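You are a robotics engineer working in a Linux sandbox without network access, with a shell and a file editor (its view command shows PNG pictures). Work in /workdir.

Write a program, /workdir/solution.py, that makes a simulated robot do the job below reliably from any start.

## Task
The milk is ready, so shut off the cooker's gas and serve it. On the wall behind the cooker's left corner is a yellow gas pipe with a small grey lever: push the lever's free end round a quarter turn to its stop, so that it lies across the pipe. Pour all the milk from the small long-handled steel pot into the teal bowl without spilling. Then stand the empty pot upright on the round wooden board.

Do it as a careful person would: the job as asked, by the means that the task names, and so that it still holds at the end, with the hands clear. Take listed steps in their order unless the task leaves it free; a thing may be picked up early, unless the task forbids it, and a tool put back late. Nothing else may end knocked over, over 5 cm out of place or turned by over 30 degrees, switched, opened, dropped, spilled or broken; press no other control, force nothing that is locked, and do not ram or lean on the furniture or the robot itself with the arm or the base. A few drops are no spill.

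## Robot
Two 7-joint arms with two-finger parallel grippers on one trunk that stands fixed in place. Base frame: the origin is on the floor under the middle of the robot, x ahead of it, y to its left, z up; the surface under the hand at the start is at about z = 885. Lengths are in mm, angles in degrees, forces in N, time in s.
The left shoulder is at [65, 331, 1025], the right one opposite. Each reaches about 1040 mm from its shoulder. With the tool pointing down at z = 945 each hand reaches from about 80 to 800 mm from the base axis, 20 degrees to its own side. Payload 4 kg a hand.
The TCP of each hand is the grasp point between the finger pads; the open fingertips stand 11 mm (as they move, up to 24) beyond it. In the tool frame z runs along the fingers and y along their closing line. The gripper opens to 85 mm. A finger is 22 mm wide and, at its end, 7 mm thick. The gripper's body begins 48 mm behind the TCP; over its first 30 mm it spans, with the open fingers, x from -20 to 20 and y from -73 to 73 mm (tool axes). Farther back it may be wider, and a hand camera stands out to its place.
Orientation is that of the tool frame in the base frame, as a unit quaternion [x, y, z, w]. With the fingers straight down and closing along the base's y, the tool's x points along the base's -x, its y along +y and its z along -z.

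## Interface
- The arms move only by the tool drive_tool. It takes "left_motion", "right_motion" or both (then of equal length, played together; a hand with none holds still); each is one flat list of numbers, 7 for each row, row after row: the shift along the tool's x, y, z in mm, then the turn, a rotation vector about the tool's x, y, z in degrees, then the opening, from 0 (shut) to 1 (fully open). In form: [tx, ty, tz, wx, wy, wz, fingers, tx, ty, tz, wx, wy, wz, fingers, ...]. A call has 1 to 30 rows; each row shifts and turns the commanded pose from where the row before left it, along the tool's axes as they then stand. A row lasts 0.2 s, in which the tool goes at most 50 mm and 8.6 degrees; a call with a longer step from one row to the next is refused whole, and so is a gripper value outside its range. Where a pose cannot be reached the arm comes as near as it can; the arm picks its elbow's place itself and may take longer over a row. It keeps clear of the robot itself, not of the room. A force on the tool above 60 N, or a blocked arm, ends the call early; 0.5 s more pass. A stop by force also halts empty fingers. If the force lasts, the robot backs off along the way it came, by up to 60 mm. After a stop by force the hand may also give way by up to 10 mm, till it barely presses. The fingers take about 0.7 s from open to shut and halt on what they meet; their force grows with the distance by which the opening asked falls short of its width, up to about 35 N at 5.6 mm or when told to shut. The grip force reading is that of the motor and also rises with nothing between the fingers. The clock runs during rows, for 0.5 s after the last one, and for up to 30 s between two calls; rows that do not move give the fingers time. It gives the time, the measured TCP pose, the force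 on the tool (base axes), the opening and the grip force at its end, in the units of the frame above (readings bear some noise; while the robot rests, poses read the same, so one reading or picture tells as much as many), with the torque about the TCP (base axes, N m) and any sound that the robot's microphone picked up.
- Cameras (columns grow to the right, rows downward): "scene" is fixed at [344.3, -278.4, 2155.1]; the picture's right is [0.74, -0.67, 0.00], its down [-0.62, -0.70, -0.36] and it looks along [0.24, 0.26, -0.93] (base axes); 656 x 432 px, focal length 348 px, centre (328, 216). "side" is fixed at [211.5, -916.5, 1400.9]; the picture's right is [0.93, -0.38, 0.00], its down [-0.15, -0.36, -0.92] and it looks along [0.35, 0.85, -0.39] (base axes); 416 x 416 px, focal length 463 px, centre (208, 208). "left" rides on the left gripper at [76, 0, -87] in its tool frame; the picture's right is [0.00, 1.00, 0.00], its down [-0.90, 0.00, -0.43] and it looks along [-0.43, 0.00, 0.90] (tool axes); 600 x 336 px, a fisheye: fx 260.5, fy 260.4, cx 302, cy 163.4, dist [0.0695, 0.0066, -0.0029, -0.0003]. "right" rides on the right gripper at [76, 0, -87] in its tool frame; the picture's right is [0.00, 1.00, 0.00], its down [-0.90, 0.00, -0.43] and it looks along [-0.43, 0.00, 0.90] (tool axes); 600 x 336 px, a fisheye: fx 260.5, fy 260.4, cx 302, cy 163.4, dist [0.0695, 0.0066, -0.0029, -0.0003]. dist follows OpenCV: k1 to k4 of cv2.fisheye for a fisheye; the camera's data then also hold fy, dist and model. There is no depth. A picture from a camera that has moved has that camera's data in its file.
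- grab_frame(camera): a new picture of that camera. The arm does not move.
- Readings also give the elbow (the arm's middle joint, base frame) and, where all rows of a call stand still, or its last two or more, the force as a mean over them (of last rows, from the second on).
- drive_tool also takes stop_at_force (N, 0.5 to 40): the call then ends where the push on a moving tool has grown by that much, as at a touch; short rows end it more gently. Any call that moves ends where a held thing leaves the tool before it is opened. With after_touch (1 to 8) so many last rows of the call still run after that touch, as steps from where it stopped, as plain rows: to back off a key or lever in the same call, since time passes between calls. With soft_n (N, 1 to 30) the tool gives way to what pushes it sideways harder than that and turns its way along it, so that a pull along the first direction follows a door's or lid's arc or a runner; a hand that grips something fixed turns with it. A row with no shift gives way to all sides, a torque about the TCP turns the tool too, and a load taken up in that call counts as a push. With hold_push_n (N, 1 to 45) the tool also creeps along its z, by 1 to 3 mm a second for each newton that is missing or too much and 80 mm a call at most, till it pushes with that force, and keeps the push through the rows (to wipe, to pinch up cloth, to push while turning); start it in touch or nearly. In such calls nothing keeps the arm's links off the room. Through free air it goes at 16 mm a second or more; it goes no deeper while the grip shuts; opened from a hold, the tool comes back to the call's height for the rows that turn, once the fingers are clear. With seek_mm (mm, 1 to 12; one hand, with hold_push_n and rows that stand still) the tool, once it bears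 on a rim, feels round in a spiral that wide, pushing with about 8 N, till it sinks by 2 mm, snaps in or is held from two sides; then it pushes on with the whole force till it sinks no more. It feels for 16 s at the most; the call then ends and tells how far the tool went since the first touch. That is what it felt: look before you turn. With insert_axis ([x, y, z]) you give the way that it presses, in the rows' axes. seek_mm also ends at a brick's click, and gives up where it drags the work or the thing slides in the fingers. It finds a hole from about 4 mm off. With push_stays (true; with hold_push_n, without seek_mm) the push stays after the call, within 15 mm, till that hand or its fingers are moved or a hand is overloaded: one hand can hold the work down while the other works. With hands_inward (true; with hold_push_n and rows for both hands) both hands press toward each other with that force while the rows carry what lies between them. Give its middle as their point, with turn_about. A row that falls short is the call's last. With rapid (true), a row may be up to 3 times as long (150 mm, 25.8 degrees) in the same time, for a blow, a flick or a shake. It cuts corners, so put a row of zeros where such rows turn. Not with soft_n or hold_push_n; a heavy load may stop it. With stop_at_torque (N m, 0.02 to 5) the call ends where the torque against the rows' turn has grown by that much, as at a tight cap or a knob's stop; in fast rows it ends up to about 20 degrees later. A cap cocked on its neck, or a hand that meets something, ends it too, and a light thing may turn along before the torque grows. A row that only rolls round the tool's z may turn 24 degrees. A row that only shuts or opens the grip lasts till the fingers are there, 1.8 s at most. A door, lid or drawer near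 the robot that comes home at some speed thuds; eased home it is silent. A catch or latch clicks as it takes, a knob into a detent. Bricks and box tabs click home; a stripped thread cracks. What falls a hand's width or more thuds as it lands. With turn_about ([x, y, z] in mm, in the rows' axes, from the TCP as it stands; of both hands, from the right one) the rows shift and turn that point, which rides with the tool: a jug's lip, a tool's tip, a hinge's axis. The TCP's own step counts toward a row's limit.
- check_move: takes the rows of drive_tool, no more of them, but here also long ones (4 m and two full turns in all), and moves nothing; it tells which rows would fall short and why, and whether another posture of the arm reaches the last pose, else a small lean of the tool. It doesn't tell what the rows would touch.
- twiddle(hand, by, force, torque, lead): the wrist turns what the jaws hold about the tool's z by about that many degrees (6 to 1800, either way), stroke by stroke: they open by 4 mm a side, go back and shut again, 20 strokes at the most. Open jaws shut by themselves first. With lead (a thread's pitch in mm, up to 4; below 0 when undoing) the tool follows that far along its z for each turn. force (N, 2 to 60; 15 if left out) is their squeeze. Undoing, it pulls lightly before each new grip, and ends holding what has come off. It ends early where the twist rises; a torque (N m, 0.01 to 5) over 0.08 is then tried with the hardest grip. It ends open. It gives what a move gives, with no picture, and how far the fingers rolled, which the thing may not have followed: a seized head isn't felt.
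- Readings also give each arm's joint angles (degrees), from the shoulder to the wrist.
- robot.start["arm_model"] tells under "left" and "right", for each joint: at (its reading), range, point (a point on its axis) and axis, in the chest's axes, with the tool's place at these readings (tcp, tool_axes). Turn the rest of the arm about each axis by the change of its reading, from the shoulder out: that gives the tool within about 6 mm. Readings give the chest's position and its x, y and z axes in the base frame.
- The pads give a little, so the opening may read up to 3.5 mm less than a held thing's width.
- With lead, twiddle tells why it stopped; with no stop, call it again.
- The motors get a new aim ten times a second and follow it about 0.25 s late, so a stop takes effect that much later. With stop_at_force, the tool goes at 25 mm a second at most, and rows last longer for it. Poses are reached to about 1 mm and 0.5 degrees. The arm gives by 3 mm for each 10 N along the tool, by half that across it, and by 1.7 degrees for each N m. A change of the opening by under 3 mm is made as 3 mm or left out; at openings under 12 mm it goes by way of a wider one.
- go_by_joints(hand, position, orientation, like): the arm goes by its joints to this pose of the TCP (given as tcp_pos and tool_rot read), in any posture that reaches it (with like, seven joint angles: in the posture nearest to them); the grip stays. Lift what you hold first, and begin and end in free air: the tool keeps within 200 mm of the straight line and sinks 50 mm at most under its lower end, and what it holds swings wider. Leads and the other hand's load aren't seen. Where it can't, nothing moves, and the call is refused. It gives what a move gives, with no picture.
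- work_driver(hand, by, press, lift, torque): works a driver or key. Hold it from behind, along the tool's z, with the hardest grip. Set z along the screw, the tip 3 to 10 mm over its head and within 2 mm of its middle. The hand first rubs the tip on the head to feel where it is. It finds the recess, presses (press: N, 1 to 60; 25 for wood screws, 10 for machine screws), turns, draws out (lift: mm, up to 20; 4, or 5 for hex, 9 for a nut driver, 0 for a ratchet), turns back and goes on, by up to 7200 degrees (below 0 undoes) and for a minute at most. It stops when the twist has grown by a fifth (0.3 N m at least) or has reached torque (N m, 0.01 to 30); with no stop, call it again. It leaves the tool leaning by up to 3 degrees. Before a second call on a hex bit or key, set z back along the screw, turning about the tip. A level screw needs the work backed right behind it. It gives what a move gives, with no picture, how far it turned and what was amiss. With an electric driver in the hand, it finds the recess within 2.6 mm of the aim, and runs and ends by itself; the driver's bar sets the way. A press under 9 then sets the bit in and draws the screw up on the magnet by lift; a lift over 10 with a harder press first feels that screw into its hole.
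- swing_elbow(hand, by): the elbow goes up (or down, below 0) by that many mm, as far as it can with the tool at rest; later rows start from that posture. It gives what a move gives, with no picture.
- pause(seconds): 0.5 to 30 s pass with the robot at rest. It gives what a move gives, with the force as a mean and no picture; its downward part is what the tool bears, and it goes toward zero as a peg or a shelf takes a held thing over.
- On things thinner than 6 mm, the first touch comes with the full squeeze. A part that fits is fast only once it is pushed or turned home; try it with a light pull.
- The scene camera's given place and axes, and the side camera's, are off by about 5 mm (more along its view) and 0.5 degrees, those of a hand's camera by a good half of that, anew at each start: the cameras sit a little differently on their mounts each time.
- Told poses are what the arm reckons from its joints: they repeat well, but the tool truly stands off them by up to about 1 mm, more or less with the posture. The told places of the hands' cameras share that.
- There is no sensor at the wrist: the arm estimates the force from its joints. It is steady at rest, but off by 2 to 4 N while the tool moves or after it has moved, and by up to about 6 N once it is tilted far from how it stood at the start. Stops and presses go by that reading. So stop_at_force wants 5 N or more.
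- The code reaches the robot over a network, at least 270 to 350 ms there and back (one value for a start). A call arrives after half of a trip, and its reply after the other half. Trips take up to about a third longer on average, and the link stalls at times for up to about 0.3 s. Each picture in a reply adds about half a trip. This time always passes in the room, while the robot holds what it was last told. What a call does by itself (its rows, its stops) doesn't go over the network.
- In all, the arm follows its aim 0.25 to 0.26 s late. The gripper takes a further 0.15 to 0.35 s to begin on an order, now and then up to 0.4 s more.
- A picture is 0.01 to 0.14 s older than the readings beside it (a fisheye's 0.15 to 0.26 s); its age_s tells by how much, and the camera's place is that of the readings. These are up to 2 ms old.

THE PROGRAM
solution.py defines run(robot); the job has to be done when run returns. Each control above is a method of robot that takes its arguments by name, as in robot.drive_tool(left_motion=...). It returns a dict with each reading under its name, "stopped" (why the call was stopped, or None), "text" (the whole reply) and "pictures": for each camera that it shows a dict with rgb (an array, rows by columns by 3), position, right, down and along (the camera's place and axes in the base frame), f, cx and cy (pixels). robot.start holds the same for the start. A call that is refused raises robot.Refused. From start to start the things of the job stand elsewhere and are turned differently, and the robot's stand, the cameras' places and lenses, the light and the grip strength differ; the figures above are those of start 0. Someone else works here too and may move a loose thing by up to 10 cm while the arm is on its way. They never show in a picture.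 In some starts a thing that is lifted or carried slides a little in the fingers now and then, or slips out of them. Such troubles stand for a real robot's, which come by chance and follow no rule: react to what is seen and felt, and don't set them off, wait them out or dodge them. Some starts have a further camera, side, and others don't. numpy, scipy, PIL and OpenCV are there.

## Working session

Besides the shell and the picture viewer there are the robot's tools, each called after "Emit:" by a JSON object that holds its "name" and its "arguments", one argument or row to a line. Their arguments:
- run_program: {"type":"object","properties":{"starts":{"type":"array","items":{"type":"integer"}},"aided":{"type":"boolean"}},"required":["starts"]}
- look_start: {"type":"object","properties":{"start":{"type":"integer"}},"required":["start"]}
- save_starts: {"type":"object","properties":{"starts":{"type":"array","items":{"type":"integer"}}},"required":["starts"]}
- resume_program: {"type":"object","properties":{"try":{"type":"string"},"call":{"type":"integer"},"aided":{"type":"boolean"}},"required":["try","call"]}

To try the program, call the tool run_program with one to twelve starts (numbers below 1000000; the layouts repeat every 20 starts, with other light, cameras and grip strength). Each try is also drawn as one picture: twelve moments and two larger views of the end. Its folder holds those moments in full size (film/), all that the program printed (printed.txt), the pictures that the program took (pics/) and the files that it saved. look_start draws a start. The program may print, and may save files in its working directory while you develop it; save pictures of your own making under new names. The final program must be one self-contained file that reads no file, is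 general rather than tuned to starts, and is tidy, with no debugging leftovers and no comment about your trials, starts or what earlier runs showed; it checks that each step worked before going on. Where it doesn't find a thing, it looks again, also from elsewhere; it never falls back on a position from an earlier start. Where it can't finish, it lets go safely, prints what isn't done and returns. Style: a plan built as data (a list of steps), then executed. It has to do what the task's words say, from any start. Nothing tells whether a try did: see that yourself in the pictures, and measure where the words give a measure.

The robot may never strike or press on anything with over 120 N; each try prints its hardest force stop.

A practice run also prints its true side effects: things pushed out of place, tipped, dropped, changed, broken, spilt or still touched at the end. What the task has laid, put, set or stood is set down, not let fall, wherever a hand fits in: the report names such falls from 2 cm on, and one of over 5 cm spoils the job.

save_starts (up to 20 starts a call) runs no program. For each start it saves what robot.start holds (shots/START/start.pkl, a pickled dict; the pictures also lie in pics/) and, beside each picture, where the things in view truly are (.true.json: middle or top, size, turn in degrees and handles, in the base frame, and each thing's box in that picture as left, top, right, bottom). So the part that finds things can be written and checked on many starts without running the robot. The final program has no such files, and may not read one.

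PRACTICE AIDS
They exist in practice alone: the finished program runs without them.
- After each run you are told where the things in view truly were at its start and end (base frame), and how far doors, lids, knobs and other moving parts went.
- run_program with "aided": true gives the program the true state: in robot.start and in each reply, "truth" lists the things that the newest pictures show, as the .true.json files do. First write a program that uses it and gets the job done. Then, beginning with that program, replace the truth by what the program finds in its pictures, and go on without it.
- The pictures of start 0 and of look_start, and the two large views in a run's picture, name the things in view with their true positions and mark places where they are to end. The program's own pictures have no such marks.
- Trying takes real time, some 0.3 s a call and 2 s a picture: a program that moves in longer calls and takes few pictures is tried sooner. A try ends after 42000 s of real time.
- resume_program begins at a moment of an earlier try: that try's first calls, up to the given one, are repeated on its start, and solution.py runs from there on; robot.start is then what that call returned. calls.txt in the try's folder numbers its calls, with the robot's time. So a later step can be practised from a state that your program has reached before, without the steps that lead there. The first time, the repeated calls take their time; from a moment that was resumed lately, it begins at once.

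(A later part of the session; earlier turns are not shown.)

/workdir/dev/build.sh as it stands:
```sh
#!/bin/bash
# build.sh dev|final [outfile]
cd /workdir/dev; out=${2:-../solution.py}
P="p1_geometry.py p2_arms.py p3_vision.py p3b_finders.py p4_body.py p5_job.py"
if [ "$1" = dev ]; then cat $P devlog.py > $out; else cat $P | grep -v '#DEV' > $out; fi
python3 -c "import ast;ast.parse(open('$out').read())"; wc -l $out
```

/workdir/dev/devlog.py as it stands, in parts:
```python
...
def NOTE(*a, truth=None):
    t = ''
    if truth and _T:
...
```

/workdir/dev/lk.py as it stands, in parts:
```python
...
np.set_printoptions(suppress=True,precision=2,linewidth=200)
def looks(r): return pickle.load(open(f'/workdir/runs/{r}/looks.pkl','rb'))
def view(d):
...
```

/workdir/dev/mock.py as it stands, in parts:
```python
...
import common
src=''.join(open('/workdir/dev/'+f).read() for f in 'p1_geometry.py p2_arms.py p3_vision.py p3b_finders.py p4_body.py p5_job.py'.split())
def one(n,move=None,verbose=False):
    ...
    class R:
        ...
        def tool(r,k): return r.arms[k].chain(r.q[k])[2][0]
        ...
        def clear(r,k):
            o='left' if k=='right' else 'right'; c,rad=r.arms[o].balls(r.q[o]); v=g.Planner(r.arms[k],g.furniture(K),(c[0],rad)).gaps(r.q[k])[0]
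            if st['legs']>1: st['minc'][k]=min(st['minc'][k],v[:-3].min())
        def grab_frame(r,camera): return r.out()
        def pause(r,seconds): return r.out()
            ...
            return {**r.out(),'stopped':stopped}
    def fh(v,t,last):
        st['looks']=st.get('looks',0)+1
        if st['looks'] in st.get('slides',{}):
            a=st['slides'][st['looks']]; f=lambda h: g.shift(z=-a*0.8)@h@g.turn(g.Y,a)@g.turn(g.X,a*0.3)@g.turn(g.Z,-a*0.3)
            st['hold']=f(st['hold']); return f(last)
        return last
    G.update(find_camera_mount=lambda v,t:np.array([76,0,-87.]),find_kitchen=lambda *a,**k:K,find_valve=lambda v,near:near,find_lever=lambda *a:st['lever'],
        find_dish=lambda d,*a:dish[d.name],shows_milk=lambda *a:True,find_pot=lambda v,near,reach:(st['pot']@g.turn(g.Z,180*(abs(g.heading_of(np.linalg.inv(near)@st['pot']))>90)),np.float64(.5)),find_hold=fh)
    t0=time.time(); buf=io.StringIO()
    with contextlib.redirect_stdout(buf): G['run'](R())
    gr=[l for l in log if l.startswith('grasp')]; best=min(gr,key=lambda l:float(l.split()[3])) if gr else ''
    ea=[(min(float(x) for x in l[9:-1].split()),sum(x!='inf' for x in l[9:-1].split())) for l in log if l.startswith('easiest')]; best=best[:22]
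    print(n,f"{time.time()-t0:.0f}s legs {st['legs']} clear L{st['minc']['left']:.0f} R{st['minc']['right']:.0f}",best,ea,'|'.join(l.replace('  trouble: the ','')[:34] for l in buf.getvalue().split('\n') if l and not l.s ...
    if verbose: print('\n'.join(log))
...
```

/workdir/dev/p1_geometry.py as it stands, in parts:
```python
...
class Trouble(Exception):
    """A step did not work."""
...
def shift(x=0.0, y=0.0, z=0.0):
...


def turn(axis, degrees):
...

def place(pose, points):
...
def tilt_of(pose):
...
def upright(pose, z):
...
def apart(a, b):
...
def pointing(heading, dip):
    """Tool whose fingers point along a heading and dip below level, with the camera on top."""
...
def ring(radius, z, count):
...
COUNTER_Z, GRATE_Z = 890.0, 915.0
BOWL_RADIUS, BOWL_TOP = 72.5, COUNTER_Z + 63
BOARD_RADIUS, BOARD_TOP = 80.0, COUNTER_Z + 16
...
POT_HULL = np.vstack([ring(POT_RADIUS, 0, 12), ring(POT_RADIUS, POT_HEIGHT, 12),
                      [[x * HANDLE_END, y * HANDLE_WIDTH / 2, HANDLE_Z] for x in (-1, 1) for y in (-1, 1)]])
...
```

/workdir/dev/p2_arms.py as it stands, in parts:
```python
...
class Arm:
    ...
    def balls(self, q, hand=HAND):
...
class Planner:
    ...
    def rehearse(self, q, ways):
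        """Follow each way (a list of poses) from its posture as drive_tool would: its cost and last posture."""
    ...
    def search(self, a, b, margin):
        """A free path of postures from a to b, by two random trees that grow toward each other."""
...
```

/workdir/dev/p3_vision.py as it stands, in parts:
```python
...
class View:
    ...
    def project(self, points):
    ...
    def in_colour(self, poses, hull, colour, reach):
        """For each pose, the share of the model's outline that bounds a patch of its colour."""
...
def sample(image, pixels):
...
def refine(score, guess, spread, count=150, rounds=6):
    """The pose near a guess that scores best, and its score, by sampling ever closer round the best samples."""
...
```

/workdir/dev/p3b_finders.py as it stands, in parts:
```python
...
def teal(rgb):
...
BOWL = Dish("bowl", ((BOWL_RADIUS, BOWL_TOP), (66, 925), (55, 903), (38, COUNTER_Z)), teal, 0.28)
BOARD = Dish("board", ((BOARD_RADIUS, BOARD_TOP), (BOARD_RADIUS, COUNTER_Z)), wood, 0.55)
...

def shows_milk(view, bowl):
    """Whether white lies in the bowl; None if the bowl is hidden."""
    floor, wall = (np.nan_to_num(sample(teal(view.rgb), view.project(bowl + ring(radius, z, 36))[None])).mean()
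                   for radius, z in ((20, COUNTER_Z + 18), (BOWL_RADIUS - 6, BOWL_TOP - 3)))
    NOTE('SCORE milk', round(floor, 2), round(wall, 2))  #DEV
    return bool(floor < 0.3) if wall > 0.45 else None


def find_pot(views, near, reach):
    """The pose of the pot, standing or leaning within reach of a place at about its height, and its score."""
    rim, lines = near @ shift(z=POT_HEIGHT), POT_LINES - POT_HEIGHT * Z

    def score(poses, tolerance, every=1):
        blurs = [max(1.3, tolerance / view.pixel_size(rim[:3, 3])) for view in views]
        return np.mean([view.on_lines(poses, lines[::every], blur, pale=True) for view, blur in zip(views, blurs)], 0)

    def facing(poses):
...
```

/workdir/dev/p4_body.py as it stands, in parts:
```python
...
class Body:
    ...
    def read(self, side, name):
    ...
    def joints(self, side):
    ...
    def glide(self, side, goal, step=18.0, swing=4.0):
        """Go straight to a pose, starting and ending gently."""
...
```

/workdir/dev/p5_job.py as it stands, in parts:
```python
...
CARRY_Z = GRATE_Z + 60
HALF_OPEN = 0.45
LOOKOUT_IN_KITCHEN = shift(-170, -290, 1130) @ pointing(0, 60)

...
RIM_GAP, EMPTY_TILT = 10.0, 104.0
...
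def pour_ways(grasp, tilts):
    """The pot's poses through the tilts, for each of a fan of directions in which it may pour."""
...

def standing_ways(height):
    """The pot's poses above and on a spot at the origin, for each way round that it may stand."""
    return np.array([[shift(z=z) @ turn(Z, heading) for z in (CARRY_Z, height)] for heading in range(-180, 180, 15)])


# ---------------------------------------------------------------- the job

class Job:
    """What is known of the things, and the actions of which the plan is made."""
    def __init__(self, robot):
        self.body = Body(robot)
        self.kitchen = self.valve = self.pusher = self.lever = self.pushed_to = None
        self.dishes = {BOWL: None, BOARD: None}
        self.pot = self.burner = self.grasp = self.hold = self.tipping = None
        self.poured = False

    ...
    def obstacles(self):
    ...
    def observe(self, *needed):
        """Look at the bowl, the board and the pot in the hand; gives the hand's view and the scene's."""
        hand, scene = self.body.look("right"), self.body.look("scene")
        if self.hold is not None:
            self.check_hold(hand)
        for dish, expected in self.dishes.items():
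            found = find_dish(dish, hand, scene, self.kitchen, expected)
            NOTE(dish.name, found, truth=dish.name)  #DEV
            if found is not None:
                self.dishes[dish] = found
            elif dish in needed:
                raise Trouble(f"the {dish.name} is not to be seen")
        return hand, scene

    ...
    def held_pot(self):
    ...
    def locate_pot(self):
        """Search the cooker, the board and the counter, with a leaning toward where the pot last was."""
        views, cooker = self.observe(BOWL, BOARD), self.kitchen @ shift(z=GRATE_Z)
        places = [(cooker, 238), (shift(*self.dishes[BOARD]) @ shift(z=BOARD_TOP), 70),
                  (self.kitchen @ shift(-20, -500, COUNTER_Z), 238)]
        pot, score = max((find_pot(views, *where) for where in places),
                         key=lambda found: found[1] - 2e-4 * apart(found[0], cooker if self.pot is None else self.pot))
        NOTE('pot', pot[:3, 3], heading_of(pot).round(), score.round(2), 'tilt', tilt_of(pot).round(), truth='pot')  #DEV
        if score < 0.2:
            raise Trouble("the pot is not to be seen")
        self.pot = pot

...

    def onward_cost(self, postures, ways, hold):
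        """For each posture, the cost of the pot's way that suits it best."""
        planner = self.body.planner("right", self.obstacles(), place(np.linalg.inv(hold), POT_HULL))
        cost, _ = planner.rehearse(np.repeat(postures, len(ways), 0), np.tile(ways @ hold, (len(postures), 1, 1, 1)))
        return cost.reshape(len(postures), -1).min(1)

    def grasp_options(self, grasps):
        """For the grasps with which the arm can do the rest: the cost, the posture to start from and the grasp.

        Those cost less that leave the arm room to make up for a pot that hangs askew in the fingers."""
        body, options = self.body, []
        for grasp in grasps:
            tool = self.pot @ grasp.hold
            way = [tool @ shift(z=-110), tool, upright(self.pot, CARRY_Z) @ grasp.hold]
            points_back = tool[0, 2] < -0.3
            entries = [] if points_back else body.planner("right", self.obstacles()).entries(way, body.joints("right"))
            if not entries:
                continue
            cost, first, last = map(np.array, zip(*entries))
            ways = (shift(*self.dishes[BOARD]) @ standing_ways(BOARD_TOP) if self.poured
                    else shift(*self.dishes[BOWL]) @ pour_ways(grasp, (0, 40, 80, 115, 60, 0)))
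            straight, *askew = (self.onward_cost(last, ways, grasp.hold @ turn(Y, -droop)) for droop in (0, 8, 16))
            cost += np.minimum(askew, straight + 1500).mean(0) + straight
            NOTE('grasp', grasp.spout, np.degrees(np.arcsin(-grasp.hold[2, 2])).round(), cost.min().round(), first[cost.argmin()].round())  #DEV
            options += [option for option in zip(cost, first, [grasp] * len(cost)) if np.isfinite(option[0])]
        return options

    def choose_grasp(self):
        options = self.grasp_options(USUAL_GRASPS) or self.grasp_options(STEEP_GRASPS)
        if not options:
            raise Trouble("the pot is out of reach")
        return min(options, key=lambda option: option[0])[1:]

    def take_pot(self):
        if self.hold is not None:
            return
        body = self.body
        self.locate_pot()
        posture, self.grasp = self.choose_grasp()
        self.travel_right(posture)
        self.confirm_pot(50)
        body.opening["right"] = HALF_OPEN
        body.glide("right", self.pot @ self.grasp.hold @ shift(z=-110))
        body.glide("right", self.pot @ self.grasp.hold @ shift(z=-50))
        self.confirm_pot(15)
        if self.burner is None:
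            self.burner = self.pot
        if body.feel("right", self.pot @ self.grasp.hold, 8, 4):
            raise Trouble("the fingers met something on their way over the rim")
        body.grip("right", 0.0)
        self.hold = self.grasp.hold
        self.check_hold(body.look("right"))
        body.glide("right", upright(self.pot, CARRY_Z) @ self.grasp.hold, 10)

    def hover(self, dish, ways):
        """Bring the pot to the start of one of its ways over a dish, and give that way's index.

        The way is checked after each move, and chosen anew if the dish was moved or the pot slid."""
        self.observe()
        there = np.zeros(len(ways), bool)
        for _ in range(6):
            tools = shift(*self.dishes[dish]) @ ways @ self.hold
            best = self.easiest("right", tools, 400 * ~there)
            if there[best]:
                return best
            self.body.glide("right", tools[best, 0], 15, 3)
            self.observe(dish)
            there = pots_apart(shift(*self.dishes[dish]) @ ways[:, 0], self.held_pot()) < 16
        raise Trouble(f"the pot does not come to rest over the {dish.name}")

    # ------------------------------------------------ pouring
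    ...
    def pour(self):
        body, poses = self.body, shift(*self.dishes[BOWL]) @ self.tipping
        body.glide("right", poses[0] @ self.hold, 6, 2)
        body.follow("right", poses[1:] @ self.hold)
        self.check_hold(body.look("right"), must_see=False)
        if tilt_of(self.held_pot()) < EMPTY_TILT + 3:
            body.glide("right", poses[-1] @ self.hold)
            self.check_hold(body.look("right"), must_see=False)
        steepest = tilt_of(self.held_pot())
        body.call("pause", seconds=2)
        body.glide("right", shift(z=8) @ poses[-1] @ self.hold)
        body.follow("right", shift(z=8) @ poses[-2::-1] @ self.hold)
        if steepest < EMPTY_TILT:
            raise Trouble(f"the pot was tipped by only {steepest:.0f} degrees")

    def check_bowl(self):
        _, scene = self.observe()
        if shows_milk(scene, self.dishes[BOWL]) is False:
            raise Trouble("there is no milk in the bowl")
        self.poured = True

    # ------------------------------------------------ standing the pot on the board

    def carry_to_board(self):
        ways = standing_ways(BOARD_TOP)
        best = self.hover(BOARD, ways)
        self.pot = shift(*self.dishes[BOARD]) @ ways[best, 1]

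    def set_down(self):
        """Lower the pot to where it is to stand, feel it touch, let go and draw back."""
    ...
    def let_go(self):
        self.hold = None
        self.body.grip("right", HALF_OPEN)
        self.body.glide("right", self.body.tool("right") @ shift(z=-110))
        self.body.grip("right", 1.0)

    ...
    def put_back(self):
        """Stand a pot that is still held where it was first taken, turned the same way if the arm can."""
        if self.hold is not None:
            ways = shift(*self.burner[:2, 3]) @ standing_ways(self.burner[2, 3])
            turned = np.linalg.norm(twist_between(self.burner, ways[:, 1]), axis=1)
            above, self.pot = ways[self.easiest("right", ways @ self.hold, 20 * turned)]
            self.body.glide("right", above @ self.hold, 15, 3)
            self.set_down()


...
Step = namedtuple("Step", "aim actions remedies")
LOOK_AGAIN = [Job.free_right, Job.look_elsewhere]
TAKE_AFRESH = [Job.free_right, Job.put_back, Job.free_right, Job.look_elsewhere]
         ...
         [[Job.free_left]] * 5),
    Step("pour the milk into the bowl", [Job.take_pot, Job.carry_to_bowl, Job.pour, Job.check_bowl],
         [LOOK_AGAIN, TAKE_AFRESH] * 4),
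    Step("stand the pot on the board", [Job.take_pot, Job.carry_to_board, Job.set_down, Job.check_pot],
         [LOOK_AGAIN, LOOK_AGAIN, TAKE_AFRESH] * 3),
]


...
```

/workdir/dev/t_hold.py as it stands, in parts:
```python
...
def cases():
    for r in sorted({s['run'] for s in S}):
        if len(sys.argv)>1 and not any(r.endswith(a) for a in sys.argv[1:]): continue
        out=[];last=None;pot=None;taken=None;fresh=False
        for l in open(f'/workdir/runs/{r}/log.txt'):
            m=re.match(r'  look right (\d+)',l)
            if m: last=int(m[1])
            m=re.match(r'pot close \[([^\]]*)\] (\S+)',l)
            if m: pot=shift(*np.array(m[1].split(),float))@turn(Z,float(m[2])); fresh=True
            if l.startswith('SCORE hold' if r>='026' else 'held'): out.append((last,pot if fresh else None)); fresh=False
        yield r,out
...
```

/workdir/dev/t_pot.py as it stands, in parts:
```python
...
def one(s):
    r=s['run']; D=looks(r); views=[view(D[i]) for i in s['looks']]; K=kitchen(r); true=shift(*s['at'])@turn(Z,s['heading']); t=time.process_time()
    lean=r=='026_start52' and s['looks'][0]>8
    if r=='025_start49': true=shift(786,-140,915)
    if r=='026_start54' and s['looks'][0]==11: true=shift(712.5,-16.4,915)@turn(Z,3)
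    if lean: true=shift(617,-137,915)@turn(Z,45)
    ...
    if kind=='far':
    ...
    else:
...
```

```bash
cd /workdir/dev; grep -E '^pot|^TROUBLE' ../runs/034_start87/log.txt | tail -16 | tr '\n' ';'; echo; grep -E '^pot ' ../runs/034_start73/log.txt | tr '\n' ';'; cat > v_a.py <<'P'
exec(open('/workdir/dev/lk.py').read())
A,B=looks('034_start73'),looks('034_start87')
def crop(d,P,r,size=300):
    v=view(d); u=v.project(np.array([P]))[0].astype(int); im=cv2.copyMakeBorder(d['rgb'][...,::-1],r,r,r,r,0)[u[1]:u[1]+2*r,u[0]:u[0]+2*r]
    return cv2.resize(im,(size,size),interpolation=cv2.INTER_CUBIC)
row1=[crop(A[5],[274,-330,930.],35),crop(A[15],[274,-330,930.],35),crop(B[19],[608,-387,906.],50),crop(B[31],[635,-40,950.],50)]
f=lambda d: cv2.resize(d['rgb'][...,::-1],(600,336))
cv2.imwrite('/workdir/out/o.png',np.vstack([np.hstack(row1),np.hstack([f(A[14]),f(B[18])]),np.hstack([f(B[30]),f(B[32])])]))
P
python3 v_a.py
```

```text
TROUBLE the board is not to be seen ;TROUBLE the board is not to be seen ;pot [ 335.1 -359.2  890. ] -76.0 0.26 tilt 0.0 ;TROUBLE the pot is out of reach ;pot [ 328.4 -365.6  890. ] -83.0 0.22 tilt 0.0 ;TROUBLE the pot is out of reach ;pot [ 337.3 -361.6  890. ] -3.0 0.21 tilt 0.0 ;TROUBLE the pot is out of reach ;pot [ 348.5 -361.   890. ] -73.0 0.2 tilt 0.0 ;TROUBLE the pot is out of reach ;pot [ 327.6 -367.3  890. ] -79.0 0.22 tilt 0.0 ;TROUBLE the pot is out of reach ;pot [638.6 -43.2 915. ] -1.0 0.27 tilt 0.0 ;pot close [636.3 -40.7 915. ] 0.0 0.51 tilt 0.0 ;pot close [636.5 -40.8 915. ] -0.0 0.43 tilt 0.0 ;pot close [ 603.3 -387.3  906. ] -62.0 0.58 tilt 0.0 ;
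pot [632.1 -91.8 915. ] 0.0 0.46 tilt 0.0 ;pot close [636.1 -90.9 915. ] 0.0 0.52 tilt 0.0 ;pot close [635.7 -90.4 915. ] 0.0 0.4 tilt 0.0 ;pot [634.2 -92.9 915. ] 0.0 0.28 tilt 0.0 ;pot close [636.  -91.6 915. ] 1.0 0.55 tilt 0.0 ;pot close [635.7 -91.4 915. ] 1.0 0.45 tilt 0.0 ;pot [636.9 -93.1 915. ] -0.0 0.36 tilt 0.0 ;pot close [636.5 -91.8 915. ] 1.0 0.53 tilt 0.0 ;pot close [636.  -91.5 915. ] 0.0 0.45 tilt 0.0 ;pot [635.6 -93.7 915. ] 1.0 0.26 tilt 0.0 ;pot close [637.8 -91.9 915. ] 1.0 0.53 tilt 0.0 ;pot close [636.7 -92.2 915. ] 1.0 0.44 tilt 0.0 ;pot [636.  -93.7 915. ] -1.0 0.31 tilt 0.0 ;pot close [635.8 -91.7 915. ] 1.0 0.53 tilt 0.0 ;pot close [636. -92. 915.] 1.0 0.44 tilt 0.0 ;
```

View /workdir/out/o.png

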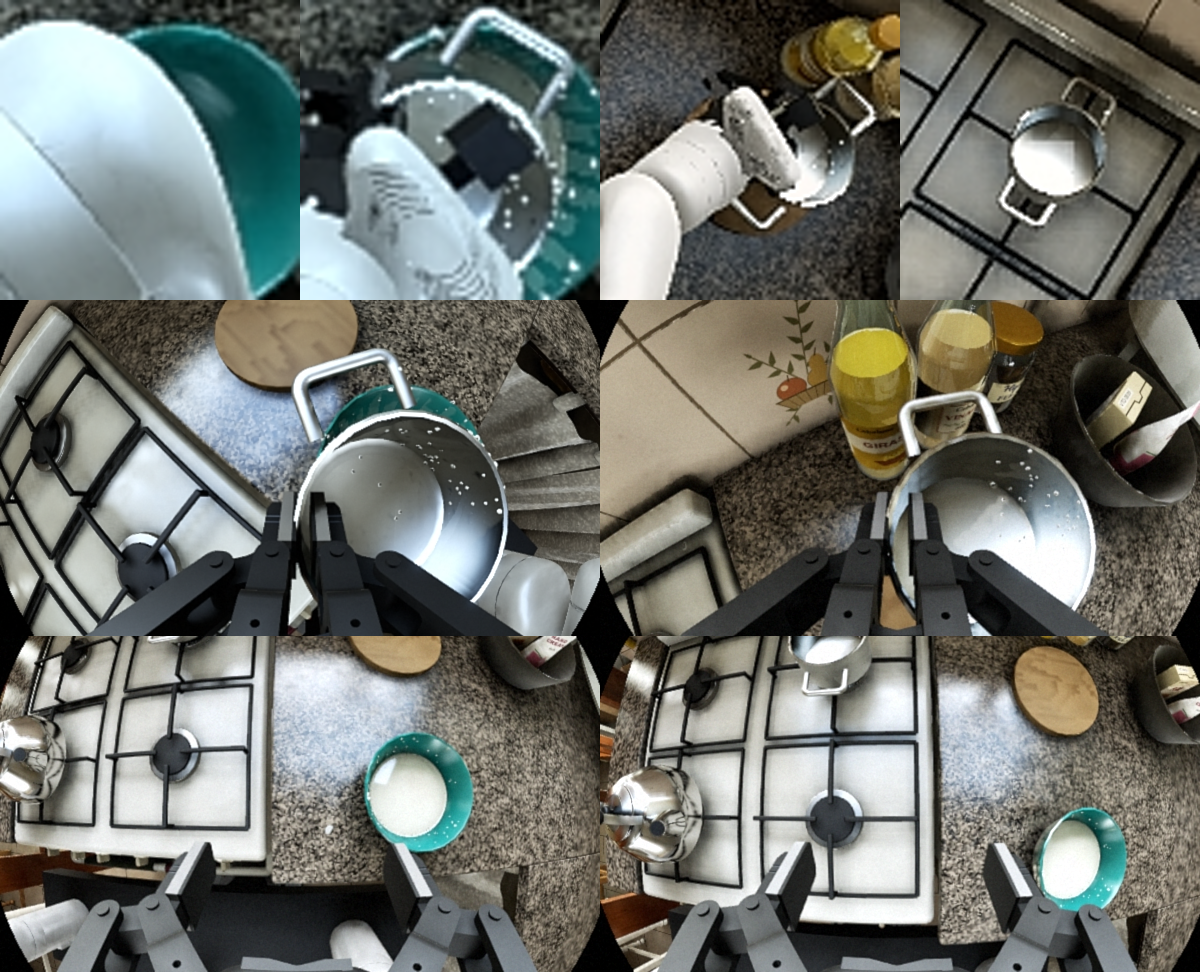

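```bash
cd /workdir/dev; cat ../out/m_plain.txt | cut -c1-60 | awk '{printf "%s %s %s %s/%s; ", $1,$6,$7,$9,$10}'; echo; grep -h -c trouble ../out/m_*.txt; ls ../out/m_*; cat > t_milk.py <<'P'
exec(open('/workdir/dev/lk.py').read())
import collections
def feats(v,bowl):
    deep=(teal(v.rgb)>=0.9).astype(np.float32)
    floor,wall=(np.nan_to_num(sample(deep,v.project(bowl+ring(r,z,36))[None]),nan=n).mean() for r,z,n in ((20,COUNTER_Z+18,0.5),(BOWL_RADIUS-6,BOWL_TOP-3,0)))
    s=v.position-bowl-COUNTER_Z*Z
    return floor,wall,np.hypot(*s[:2])/s[2]
R=collections.defaultdict(list)
for f in sorted(glob.glob('/workdir/runs/0[23][2-7]_start*/looks.pkl')):
    r=f.split('/')[-2]; t=open(f.replace('looks.pkl','log.txt')).read()
    b=re.findall(r'^bowl \[([^\]]*)\]',t,re.M)
    if not b or '>> pour' not in t or r in('026_start52',): continue
    bowl=np.median(np.array([x.split() for x in b],float),0); first=int(re.search(r'look \w+ (\d+)',t.split('>> pour')[1])[1])
    for k,d in enumerate(looks(r)):
        if d['cam']=='left' or k<4: continue
        R[d['cam'],k>=first].append((*feats(view(d),bowl),r,k))
for key,v in R.items():
    a=np.array([x[:3] for x in v]); ok=a[:,2]<1
    no=ok&(a[:,0]>0.8); yes=ok&(a[:,0]<0.2)&(a[:,1]>0.7)
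    print(key,len(a),'says empty',no.sum(),'says milk',yes.sum(),'max floor',a[ok,0].max().round(2))
    for x,w in zip(v,no if key[1] else yes):
        if w: print('   wrong',np.round(x[:3],2),x[3:])
P
python3 t_milk.py
```

```text
1 L27 R67 -65/55.0; 0 L27 R40 -65/55.0; 2 L27 R49 -65/55.0; 3 L27 R28 -65/40.0; 5 L27 R67 -65/55.0; 4 L27 R29 -65/55.0; 7 L27 R28 -65/40.0; 6 L27 R-7 65/40.0; 9 L27 R39 65/40.0; 8 L27 R54 65/40.0; 11 L27 R58 65/40.0; 10 L27 R67 -65/55.0; 12 L27 R59 -65/55.0; 13 L27 R52 -65/55.0; 15 L27 R58 65/40.0; 14 L27 R64 -65/55.0; 17 L27 R28 -65/40.0; 16 L20 R58 65/40.0; 18 L27 R37 -65/55.0; 19 L27 R37 -65/55.0; 
0
0
0
0
../out/m_board.txt
../out/m_bowl.txt
../out/m_plain.txt
../out/m_slip.txt
('right', False) 216 says empty 5 says milk 0 max floor 0.9
('scene', False) 107 says empty 39 says milk 0 max floor 1.0
('right', True) 337 says empty 0 says milk 3 max floor 0.5
('scene', True) 182 says empty 0 says milk 32 max floor 0.11
```

```bash
cd /workdir/dev; cat > t_board.py <<'P'
exec(open('/workdir/dev/lk.py').read())
hull=np.vstack([ring(radius,z,72) for radius,z in BOARD.profile])
closer=lambda v,at: refine(lambda poses: v.in_colour(poses,hull,wood,2.5),shift(*at),[4,4,0,0,0,0],100,5)[1]
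for f in sorted(glob.glob('/workdir/runs/034_start*/looks.pkl')+glob.glob('/workdir/runs/027_start6*/looks.pkl')):
    r=f.split('/')[-2]; t=open(f.replace('looks.pkl','log.txt')).read()
    if '>> carry_to_board' not in t: continue
    b=re.findall(r'^board \[([^\]]*)\]',t,re.M); at=np.median(np.array([x.split() for x in b],float),0)
    ks=re.findall(r'look right (\d+)',t.split('>> carry_to_board')[1].split('>>')[0]); k=int(ks[-1]); L=looks(r); h,s=view(L[k]),view(L[k+1])
    off=np.array([[closer(h,at+o),closer(s,at+o)] for o in np.vstack([ring(50,0,5),ring(100,0,5)])])
    print(r,'true %.2f %.2f'%(closer(h,at),closer(s,at)),'off: hand max %.2f scene max %.2f'%tuple(off.max(0)),'sum',np.sort(off.sum(1))[[4,-2,-1]])
P
python3 t_board.py
```

```text
027_start60 true 0.21 0.35 off: hand max 0.12 scene max 0.11 sum [0.09 0.17 0.21]
027_start61 true 0.16 0.09 off: hand max 0.03 scene max 0.05 sum [0.03 0.04 0.07]
027_start62 true 0.37 0.18 off: hand max 0.10 scene max 0.17 sum [0.07 0.15 0.21]
027_start63 true 0.11 0.56 off: hand max 0.06 scene max 0.22 sum [0.11 0.16 0.25]
034_start72 true 0.24 0.25 off: hand max 0.14 scene max 0.13 sum [0.06 0.14 0.22]
034_start75 true 0.24 0.23 off: hand max 0.06 scene max 0.16 sum [0.04 0.1  0.18]
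034_start79 true 0.21 0.18 off: hand max 0.05 scene max 0.14 sum [0.07 0.14 0.16]
034_start83 true 0.23 0.03 off: hand max 0.05 scene max 0.06 sum [0.03 0.07 0.1 ]
034_start86 true 0.29 0.27 off: hand max 0.06 scene max 0.21 sum [0.06 0.14 0.27]
034_start87 true 0.06 0.20 off: hand max 0.11 scene max 0.11 sum [0.07 0.16 0.17]
034_start97 true 0.20 0.18 off: hand max 0.06 scene max 0.11 sum [0.08 0.12 0.16]
```

```bash
cd /workdir/dev; grep -h -E 'not done|R-|R[0-9] |R1[0-9] ' ../out/m_*.txt | sed -E 's/\[+\(.*\)\]//' | cut -c1-230; wc -l ../out/m_*.txt | head -4; python3 - <<'P'
def rep(f,*pairs):
    s=open(f).read()
    for a,b in pairs:
        assert s.count(a)==1,(f,a,s.count(a))
        s=s.replace(a,b)
    open(f,'w').write(s)
s=open('p3b_finders.py').read()
rep('p3b_finders.py',(s[s.index("def shows_milk(view, bowl):"):s.index("def find_pot(views")],'''def shows_milk(view, bowl):
    """Whether milk covers the bowl's floor; None if the floor is hidden or seen from too low."""
    deep_teal = (teal(view.rgb) > 0.9).astype(np.float32)
    floor, wall = (sample(deep_teal, view.project(bowl + ring(radius, z, 36))[None])
                   for radius, z in ((20, COUNTER_Z + 18), (BOWL_RADIUS - 6, BOWL_TOP - 3)))
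    sight = view.position - bowl - COUNTER_Z * Z
    NOTE('SCORE milk', floor.mean().round(2), np.nan_to_num(wall).mean().round(2))  #DEV
    if np.hypot(*sight[:2]) > sight[2]:
        return None
    if floor.mean() > 0.8:
        return False
    return True if floor.mean() < 0.2 and np.nan_to_num(wall).mean() > 0.7 else None


'''))
s=open('p5_job.py').read()
rep('p5_job.py',
("shift(-170, -290, 1130) @ pointing(0, 60)","shift(-170, -290, 1150) @ pointing(0, 45)"),
("        self.dishes = {BOWL: None, BOARD: None}\n","        self.dishes, self.seen_from = {BOWL: None, BOARD: None}, {}\n"),
("                self.dishes[dish] = found\n","                self.dishes[dish], self.seen_from[dish] = found, self.body.tool(\"right\")\n"),
("""        pot, score = max((find_pot(views, *where) for where in places),
                         key=lambda found: found[1] - 2e-4 * apart(found[0], cooker if self.pot is None else self.pot))
""","""
        def likelihood(found):
            is_bowl = np.linalg.norm((found[0][:3, 3] - self.dishes[BOWL])[:2]) < BOWL_RADIUS
            return found[1] - 2e-4 * apart(found[0], cooker if self.pot is None else self.pot) - is_bowl

        pot, score = max((find_pot(views, *where) for where in places), key=likelihood)
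"""),
("""            self.body.glide("right", tools[best, 0], 15, 3)
            self.observe(dish)
""","""            self.body.glide("right", tools[best, 0], 15, 3)
            self.observe()
            if apart(self.seen_from[dish], tools[best, 0]) > 120:
                raise Trouble(f"the {dish.name} has not been seen from close by")
"""),
("""        steepest = tilt_of(self.held_pot())
""","""        self.steepest = tilt_of(self.held_pot())
"""),
("self.grasp = self.hold = self.tipping = None","self.grasp = self.hold = self.tipping = self.steepest = None"),
(s[s.index("        if steepest < EMPTY_TILT:"):s.index("    # ------------------------------------------------ standing the pot")],
'''
    def check_pour(self):
        if self.steepest < EMPTY_TILT:
            raise Trouble(f"the pot was tipped by only {self.steepest:.0f} degrees")
        if shows_milk(self.observe()[1], self.dishes[BOWL]) is False:
            raise Trouble("the bowl is still empty")
        self.poured = True

    def check_bowl(self):
        """The pot hides much of the bowl while it pours, so the milk is looked for again once the pot is away."""
        if not any(shows_milk(view, self.dishes[BOWL]) for view in self.observe(BOWL)):
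            raise Trouble("the milk is not to be seen in the bowl")

'''),
("Job.pour, Job.check_bowl]","Job.pour, Job.check_pour]"),
("""         [LOOK_AGAIN, LOOK_AGAIN, TAKE_AFRESH] * 3),
""","""         [LOOK_AGAIN, LOOK_AGAIN, TAKE_AFRESH] * 3),
    Step("see the milk in the bowl", [Job.check_bowl], [LOOK_AGAIN] * 4),
"""))
rep('mock.py',("if st['legs']>1: st['minc'][k]=min(st['minc'][k],v[:-3].min())","if st['legs']>1: st['minc'][k]=min(st['minc'][k],v[:-3].min())\n            if verbose and v[:-3].min()<15: log.append(f'TIGHT {k} {v[:-3].min():.0f} ball {v[:-3].argmin()} q{r.q[k].round()} at {(r.arms[k].balls(r.q[k])[0][0][v[:-3].argmin()]-K[:3,3]).round()}')"))
P
python3 -c "
import mock; mock.one(6,verbose=True)" | grep -E '^(TIGHT r|>>|easiest|grasp|6 )' | cut -c1-170 | sed -n '7,50p'
```

```text
6 38s legs 15 clear L27 R-1 grasp 65 40.0 3290.0 [  6 moved bowl [31. 74.  0.]
17 346s legs 27 clear L27 R28 grasp -65 40.0 4151.0   17 moved bowl [ 37. -55.   0.]|right arm has no free way on from |right arm has no free way on from |pot is out of reach|pot is out of reach|pot is out of reach|pot is out of r
6 36s legs 15 clear L27 R-7 grasp 65 40.0 3290.0 [  
   20 ../out/m_board.txt
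   20 ../out/m_bowl.txt
   20 ../out/m_plain.txt
   20 ../out/m_slip.txt
>> check_lever
>> take_pot
grasp -65 40.0 3929.0 [  24.   46.  -45.   71.   83.   79. -100.]
grasp -65 55.0 3381.0 [ 24.  46. -38.  52.  60.  79. -76.]
grasp 65 40.0 3290.0 [ 20.  19.  10. 106. -63.  11.  67.]
grasp 65 55.0 3961.0 [ 47.  31.  56.  84. -49.  50.  41.]
>> carry_to_bowl
easiest [  inf   inf   inf   inf   inf   inf   inf   inf 1771. 1678. 1720. 1922. 2181.   inf   inf   inf   inf   inf]
easiest [  inf   inf   inf   inf   inf   inf   inf   inf 1698. 1180. 1624. 1838. 2101.   inf   inf   inf   inf   inf]
>> pour
>> check_pour
>> take_pot
>> carry_to_board
easiest [  inf   inf   inf   inf   inf   inf   inf   inf 2842. 3028.   inf   inf   inf   inf   inf   inf   inf   inf   inf   inf   inf   inf   inf   inf]
easiest [  inf   inf   inf   inf   inf   inf 2902. 2804. 2299. 3118.   inf   inf   inf   inf   inf   inf   inf   inf   inf   inf   inf   inf   inf   inf]
>> set_down
TIGHT right 1 ball 5 q[  65.   21.   83.  128. -155.   -5.  125.] at [-482. -235. 1414.]
TIGHT right -5 ball 5 q[  70.   21.   88.  128. -154.   -7.  125.] at [-497. -234. 1416.]
TIGHT right -7 ball 5 q[  72.   20.   89.  128. -154.   -7.  125.] at [-503. -234. 1417.]
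TIGHT right -7 ball 5 q[  72.   20.   89.  128. -154.   -7.  125.] at [-503. -234. 1417.]
TIGHT right -7 ball 5 q[  72.   20.   89.  128. -154.   -7.  125.] at [-503. -234. 1417.]
TIGHT right -7 ball 5 q[  72.   20.   89.  128. -154.   -7.  125.] at [-503. -234. 1417.]
>> check_pot
>> check_bowl
```

```bash
cd /workdir/dev; python3 - <<'P'
def rep(f,*pairs):
    s=open(f).read()
    for a,b in pairs:
        assert s.count(a)==1,(f,a,s.count(a))
        s=s.replace(a,b)
    open(f,'w').write(s)
s=open('p5_job.py').read()
rep('p5_job.py',
(s[s.index("def standing_ways(height):"):s.index("# ---------------------------------------------------------------- the job")],
'''def standing_ways(grasp, height):
    """For each way round that the pot may stand at the origin: its poses above and on the spot, and one that
    stands for the hand's drawing back."""
    back = shift(*-DRAW_BACK * grasp.hold[:3, 2])
    poses = np.array([shift(z=CARRY_Z), shift(z=height), shift(z=height) @ back])
    return np.array([turn(Z, heading) @ poses for heading in range(-180, 180, 15)])


'''),
("HALF_OPEN = 0.45\n","HALF_OPEN, DRAW_BACK = 0.45, 110.0\n"),
("way = [tool @ shift(z=-110), tool,","way = [tool @ shift(z=-DRAW_BACK), tool,"),
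("self.pot @ self.grasp.hold @ shift(z=-110))","self.pot @ self.grasp.hold @ shift(z=-DRAW_BACK))"),
('self.body.tool("right") @ shift(z=-110))','self.body.tool("right") @ shift(z=-DRAW_BACK))'),
(s[s.index("    def onward_cost(self"):s.index("    def choose_grasp(self):")],
'''    def onward_cost(self, postures, grasp):
        """For each posture in which the pot has been lifted, the cost of the rest of the job.

        It is lower where the arm has room to make up for a pot that hangs askew in the fingers."""
        def cheapest(ways, hold):
            planner = self.body.planner("right", self.obstacles(), place(np.linalg.inv(hold), POT_HULL))
            tools = np.tile(ways @ hold, (len(postures), 1, 1, 1))
            return planner.rehearse(np.repeat(postures, len(ways), 0), tools)[0].reshape(len(postures), -1).min(1)

        standing = cheapest(shift(*self.dishes[BOARD]) @ standing_ways(grasp, BOARD_TOP), grasp.hold)
        if self.poured:
            return standing
        pours = shift(*self.dishes[BOWL]) @ pour_ways(grasp, (0, 40, 80, 115, 60, 0))
        straight, *askew = (cheapest(pours, grasp.hold @ turn(Y, -droop)) for droop in (0, 8, 16))
        return straight + np.minimum(askew, straight + 1500).mean(0) + np.minimum(standing, 3000)

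    def grasp_options(self, grasps):
        """For the grasps with which the arm can do the rest: the cost, the posture to start from and the grasp."""
        body, options = self.body, []
        for grasp in grasps:
            tool = self.pot @ grasp.hold
            way = [tool @ shift(z=-DRAW_BACK), tool, upright(self.pot, CARRY_Z) @ grasp.hold]
            points_back = tool[0, 2] < -0.3
            entries = [] if points_back else body.planner("right", self.obstacles()).entries(way, body.joints("right"))
            if not entries:
                continue
            cost, first, last = map(np.array, zip(*entries))
            cost += self.onward_cost(last, grasp)
            NOTE('grasp', grasp.spout, np.degrees(np.arcsin(-grasp.hold[2, 2])).round(), cost.min().round(), first[cost.argmin()].round())  #DEV
            options += [option for option in zip(cost, first, [grasp] * len(cost)) if np.isfinite(option[0])]
        return options

''') if False else ("zzz","zzz")) if False else None
P
python3 - <<'P'
f='/workdir/dev/p5_job.py'; s=open(f).read()
def cut(a,b): return s[s.index(a):s.index(b)]
pairs=[
(cut("def standing_ways(height):","# ---------------------------------------------------------------- the job"),
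'''def standing_ways(grasp, height):
    """For each way round that the pot may stand at the origin: its poses above and on the spot, and one that
    stands for the hand's drawing back."""
    back = shift(*-DRAW_BACK * grasp.hold[:3, 2])
    poses = np.array([shift(z=CARRY_Z), shift(z=height), shift(z=height) @ back])
    return np.array([turn(Z, heading) @ poses for heading in range(-180, 180, 15)])


'''),
("HALF_OPEN = 0.45\n","HALF_OPEN, DRAW_BACK = 0.45, 110.0\n"),
("self.pot @ self.grasp.hold @ shift(z=-110))","self.pot @ self.grasp.hold @ shift(z=-DRAW_BACK))"),
('self.body.tool("right") @ shift(z=-110))','self.body.tool("right") @ shift(z=-DRAW_BACK))'),
("        ways = standing_ways(BOARD_TOP)\n","        ways = standing_ways(self.grasp, BOARD_TOP)\n"),
("standing_ways(self.burner[2, 3])","standing_ways(self.grasp, self.burner[2, 3])"),
("above, self.pot = ways[","above, self.pot, _ = ways["),
(cut("    def onward_cost(self","    def choose_grasp(self):"),
'''    def onward_cost(self, postures, grasp):
        """For each posture in which the pot has been lifted, the cost of the rest of the job.

        It is lower where the arm has room to make up for a pot that hangs askew in the fingers."""
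        def cheapest(ways, hold):
            planner = self.body.planner("right", self.obstacles(), place(np.linalg.inv(hold), POT_HULL))
            tools = np.tile(ways @ hold, (len(postures), 1, 1, 1))
            return planner.rehearse(np.repeat(postures, len(ways), 0), tools)[0].reshape(len(postures), -1).min(1)

        standing = cheapest(shift(*self.dishes[BOARD]) @ standing_ways(grasp, BOARD_TOP), grasp.hold)
        if self.poured:
            return standing
        pours = shift(*self.dishes[BOWL]) @ pour_ways(grasp, (0, 40, 80, 115, 60, 0))
        straight, *askew = (cheapest(pours, grasp.hold @ turn(Y, -droop)) for droop in (0, 8, 16))
        return straight + np.minimum(askew, straight + 1500).mean(0) + np.minimum(standing, 3000)

    def grasp_options(self, grasps):
        """For the grasps with which the arm can do the rest: the cost, the posture to start from and the grasp."""
        body, options = self.body, []
        for grasp in grasps:
            tool = self.pot @ grasp.hold
            way = [tool @ shift(z=-DRAW_BACK), tool, upright(self.pot, CARRY_Z) @ grasp.hold]
            points_back = tool[0, 2] < -0.3
            entries = [] if points_back else body.planner("right", self.obstacles()).entries(way, body.joints("right"))
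            if not entries:
                continue
            cost, first, last = map(np.array, zip(*entries))
            cost += self.onward_cost(last, grasp)
            NOTE('grasp', grasp.spout, np.degrees(np.arcsin(-grasp.hold[2, 2])).round(), cost.min().round(), first[cost.argmin()].round())  #DEV
            options += [option for option in zip(cost, first, [grasp] * len(cost)) if np.isfinite(option[0])]
        return options

''')]
for a,b in pairs:
    assert s.count(a)==1,(a,s.count(a))
    s=s.replace(a,b)
open(f,'w').write(s)
# the mock also exercises the final look from the lookout
m=open('/workdir/dev/mock.py').read()
m=m.replace("shows_milk=lambda *a:True","shows_milk=sm").replace("    def fh(v,t,last):","    def sm(*a):\n        st['milk']=st.get('milk',0)+1; return True if st['milk']>3 else None\n    def fh(v,t,last):")
open('/workdir/dev/mock.py','w').write(m)
P
grep -n "110" p5_job.py; ./build.sh final; timeout 570 python3 mock.py 'range(20)' | cut -c1-170
```

```text
6:VALVE_LOOKOUT = shift(-110, -25, 35)
11:HALF_OPEN, DRAW_BACK = 0.45, 110.0
1206 ../solution.py
1 39s legs 28 clear L27 R67 grasp -65 55.0 4760.0  [(1774.0, 5), (1321.0, 4), (1641.0, 14), (1220.0, 14)] milk is not to be seen in the bowl
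0 40s legs 26 clear L27 R40 grasp -65 55.0 4802.0  [(1776.0, 3), (1322.0, 3), (1658.0, 13), (1222.0, 12)] milk is not to be seen in the bowl
3 39s legs 28 clear L27 R28 grasp -65 40.0 5697.0  [(1709.0, 2), (1225.0, 2), (1818.0, 5), (1323.0, 11)] milk is not to be seen in the bowl
2 40s legs 25 clear L27 R49 grasp -65 55.0 4812.0  [(1756.0, 3), (1298.0, 3), (1676.0, 10), (1214.0, 11)] milk is not to be seen in the bowl
5 43s legs 27 clear L27 R67 grasp -65 55.0 4958.0  [(1784.0, 4), (1317.0, 4), (1756.0, 10), (1318.0, 11)] milk is not to be seen in the bowl
4 45s legs 23 clear L27 R29 grasp -65 55.0 4991.0  [(1890.0, 2), (1448.0, 2), (1658.0, 12), (1225.0, 13)] milk is not to be seen in the bowl
6 42s legs 23 clear L27 R44 grasp -65 55.0 4972.0  [(1703.0, 5), (1239.0, 5), (1781.0, 8), (1320.0, 8)] milk is not to be seen in the bowl
7 43s legs 30 clear L27 R9 grasp -65 40.0 5299.0  [(1596.0, 4), (1135.0, 4), (1712.0, 7), (1277.0, 9)] milk is not to be seen in the bowl
8 39s legs 24 clear L27 R65 grasp -65 55.0 4643.0  [(1695.0, 7), (1221.0, 7), (1671.0, 13), (1246.0, 13)] milk is not to be seen in the bowl
9 39s legs 20 clear L27 R51 grasp 65 40.0 4522.0 [ [(1492.0, 8), (1025.0, 8), (2167.0, 9), (1627.0, 6)] milk is not to be seen in the bowl
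10 37s legs 29 clear L27 R67 grasp -65 55.0 4778.0  [(1778.0, 4), (1323.0, 4), (1687.0, 11), (1244.0, 11)] milk is not to be seen in the bowl
11 36s legs 24 clear L27 R58 grasp 65 40.0 4597.0 [ [(1648.0, 5), (1172.0, 5), (1721.0, 5), (1278.0, 9)] milk is not to be seen in the bowl
12 38s legs 23 clear L27 R59 grasp -65 55.0 4737.0  [(1729.0, 7), (1222.0, 7), (1653.0, 15), (1224.0, 16)] milk is not to be seen in the bowl
13 40s legs 20 clear L27 R52 grasp -65 55.0 5228.0  [(1833.0, 6), (1366.0, 6), (1771.0, 13), (1278.0, 15)] milk is not to be seen in the bowl
14 40s legs 25 clear L27 R64 grasp -65 55.0 5034.0  [(1892.0, 2), (1423.0, 2), (1719.0, 10), (1268.0, 10)] milk is not to be seen in the bowl
15 42s legs 26 clear L27 R67 grasp -65 55.0 4687.0  [(1729.0, 5), (1266.0, 5), (1679.0, 13), (1246.0, 13)] milk is not to be seen in the bowl
17 36s legs 19 clear L27 R28 grasp -65 40.0 5561.0  [(1662.0, 3), (1208.0, 3), (1815.0, 8), (1336.0, 8)] milk is not to be seen in the bowl
16 47s legs 23 clear L20 R58 grasp 65 40.0 4216.0 [ [(1455.0, 8), (989.0, 8), (1704.0, 8), (1256.0, 8)] milk is not to be seen in the bowl
18 48s legs 22 clear L27 R37 grasp -65 55.0 4953.0  [(1767.0, 6), (1211.0, 6), (1688.0, 12), (1230.0, 13)] milk is not to be seen in the bowl
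19 47s legs 20 clear L27 R37 grasp -65 55.0 5088.0  [(1817.0, 5), (1239.0, 5), (1655.0, 15), (1231.0, 16)] milk is not to be seen in the bowl
```

```bash
cd /workdir/dev; python3 -c "
import mock; mock.one(7,verbose=True)" | grep -E '^(TIGHT r|>>|grasp|7 )' | cut -c1-150 | sed -n '8,40p'; python3 v_film.py 034
```

```text
>> take_pot
grasp -65 40.0 5299.0 [  46.   37.  -20.   78.   66.   73. -106.]
grasp -65 55.0 5578.0 [ 25.  46. -57.  62.  72.  90. -93.]
grasp 65 40.0 inf [ 41.  10.  19. 120. -18.   1.  15.]
grasp 65 55.0 6138.0 [ 45.  15.  28.  98. -12.  34.   7.]
>> carry_to_bowl
>> pour
>> check_pour
>> take_pot
>> carry_to_board
>> set_down
>> check_pot
>> check_bowl
>> free_right
>> look_elsewhere
TIGHT right 9 ball 10 q[ -24.   33. -124.  113. -110.  -99.   76.] at [-354. -229. 1369.]
TIGHT right 9 ball 10 q[ -24.   33. -124.  113. -110.  -99.   76.] at [-354. -229. 1369.]
TIGHT right 9 ball 10 q[ -24.   33. -124.  113. -110.  -99.   76.] at [-354. -229. 1369.]
TIGHT right 9 ball 10 q[ -24.   33. -124.  113. -110.  -99.   76.] at [-354. -229. 1369.]
>> check_bowl
```

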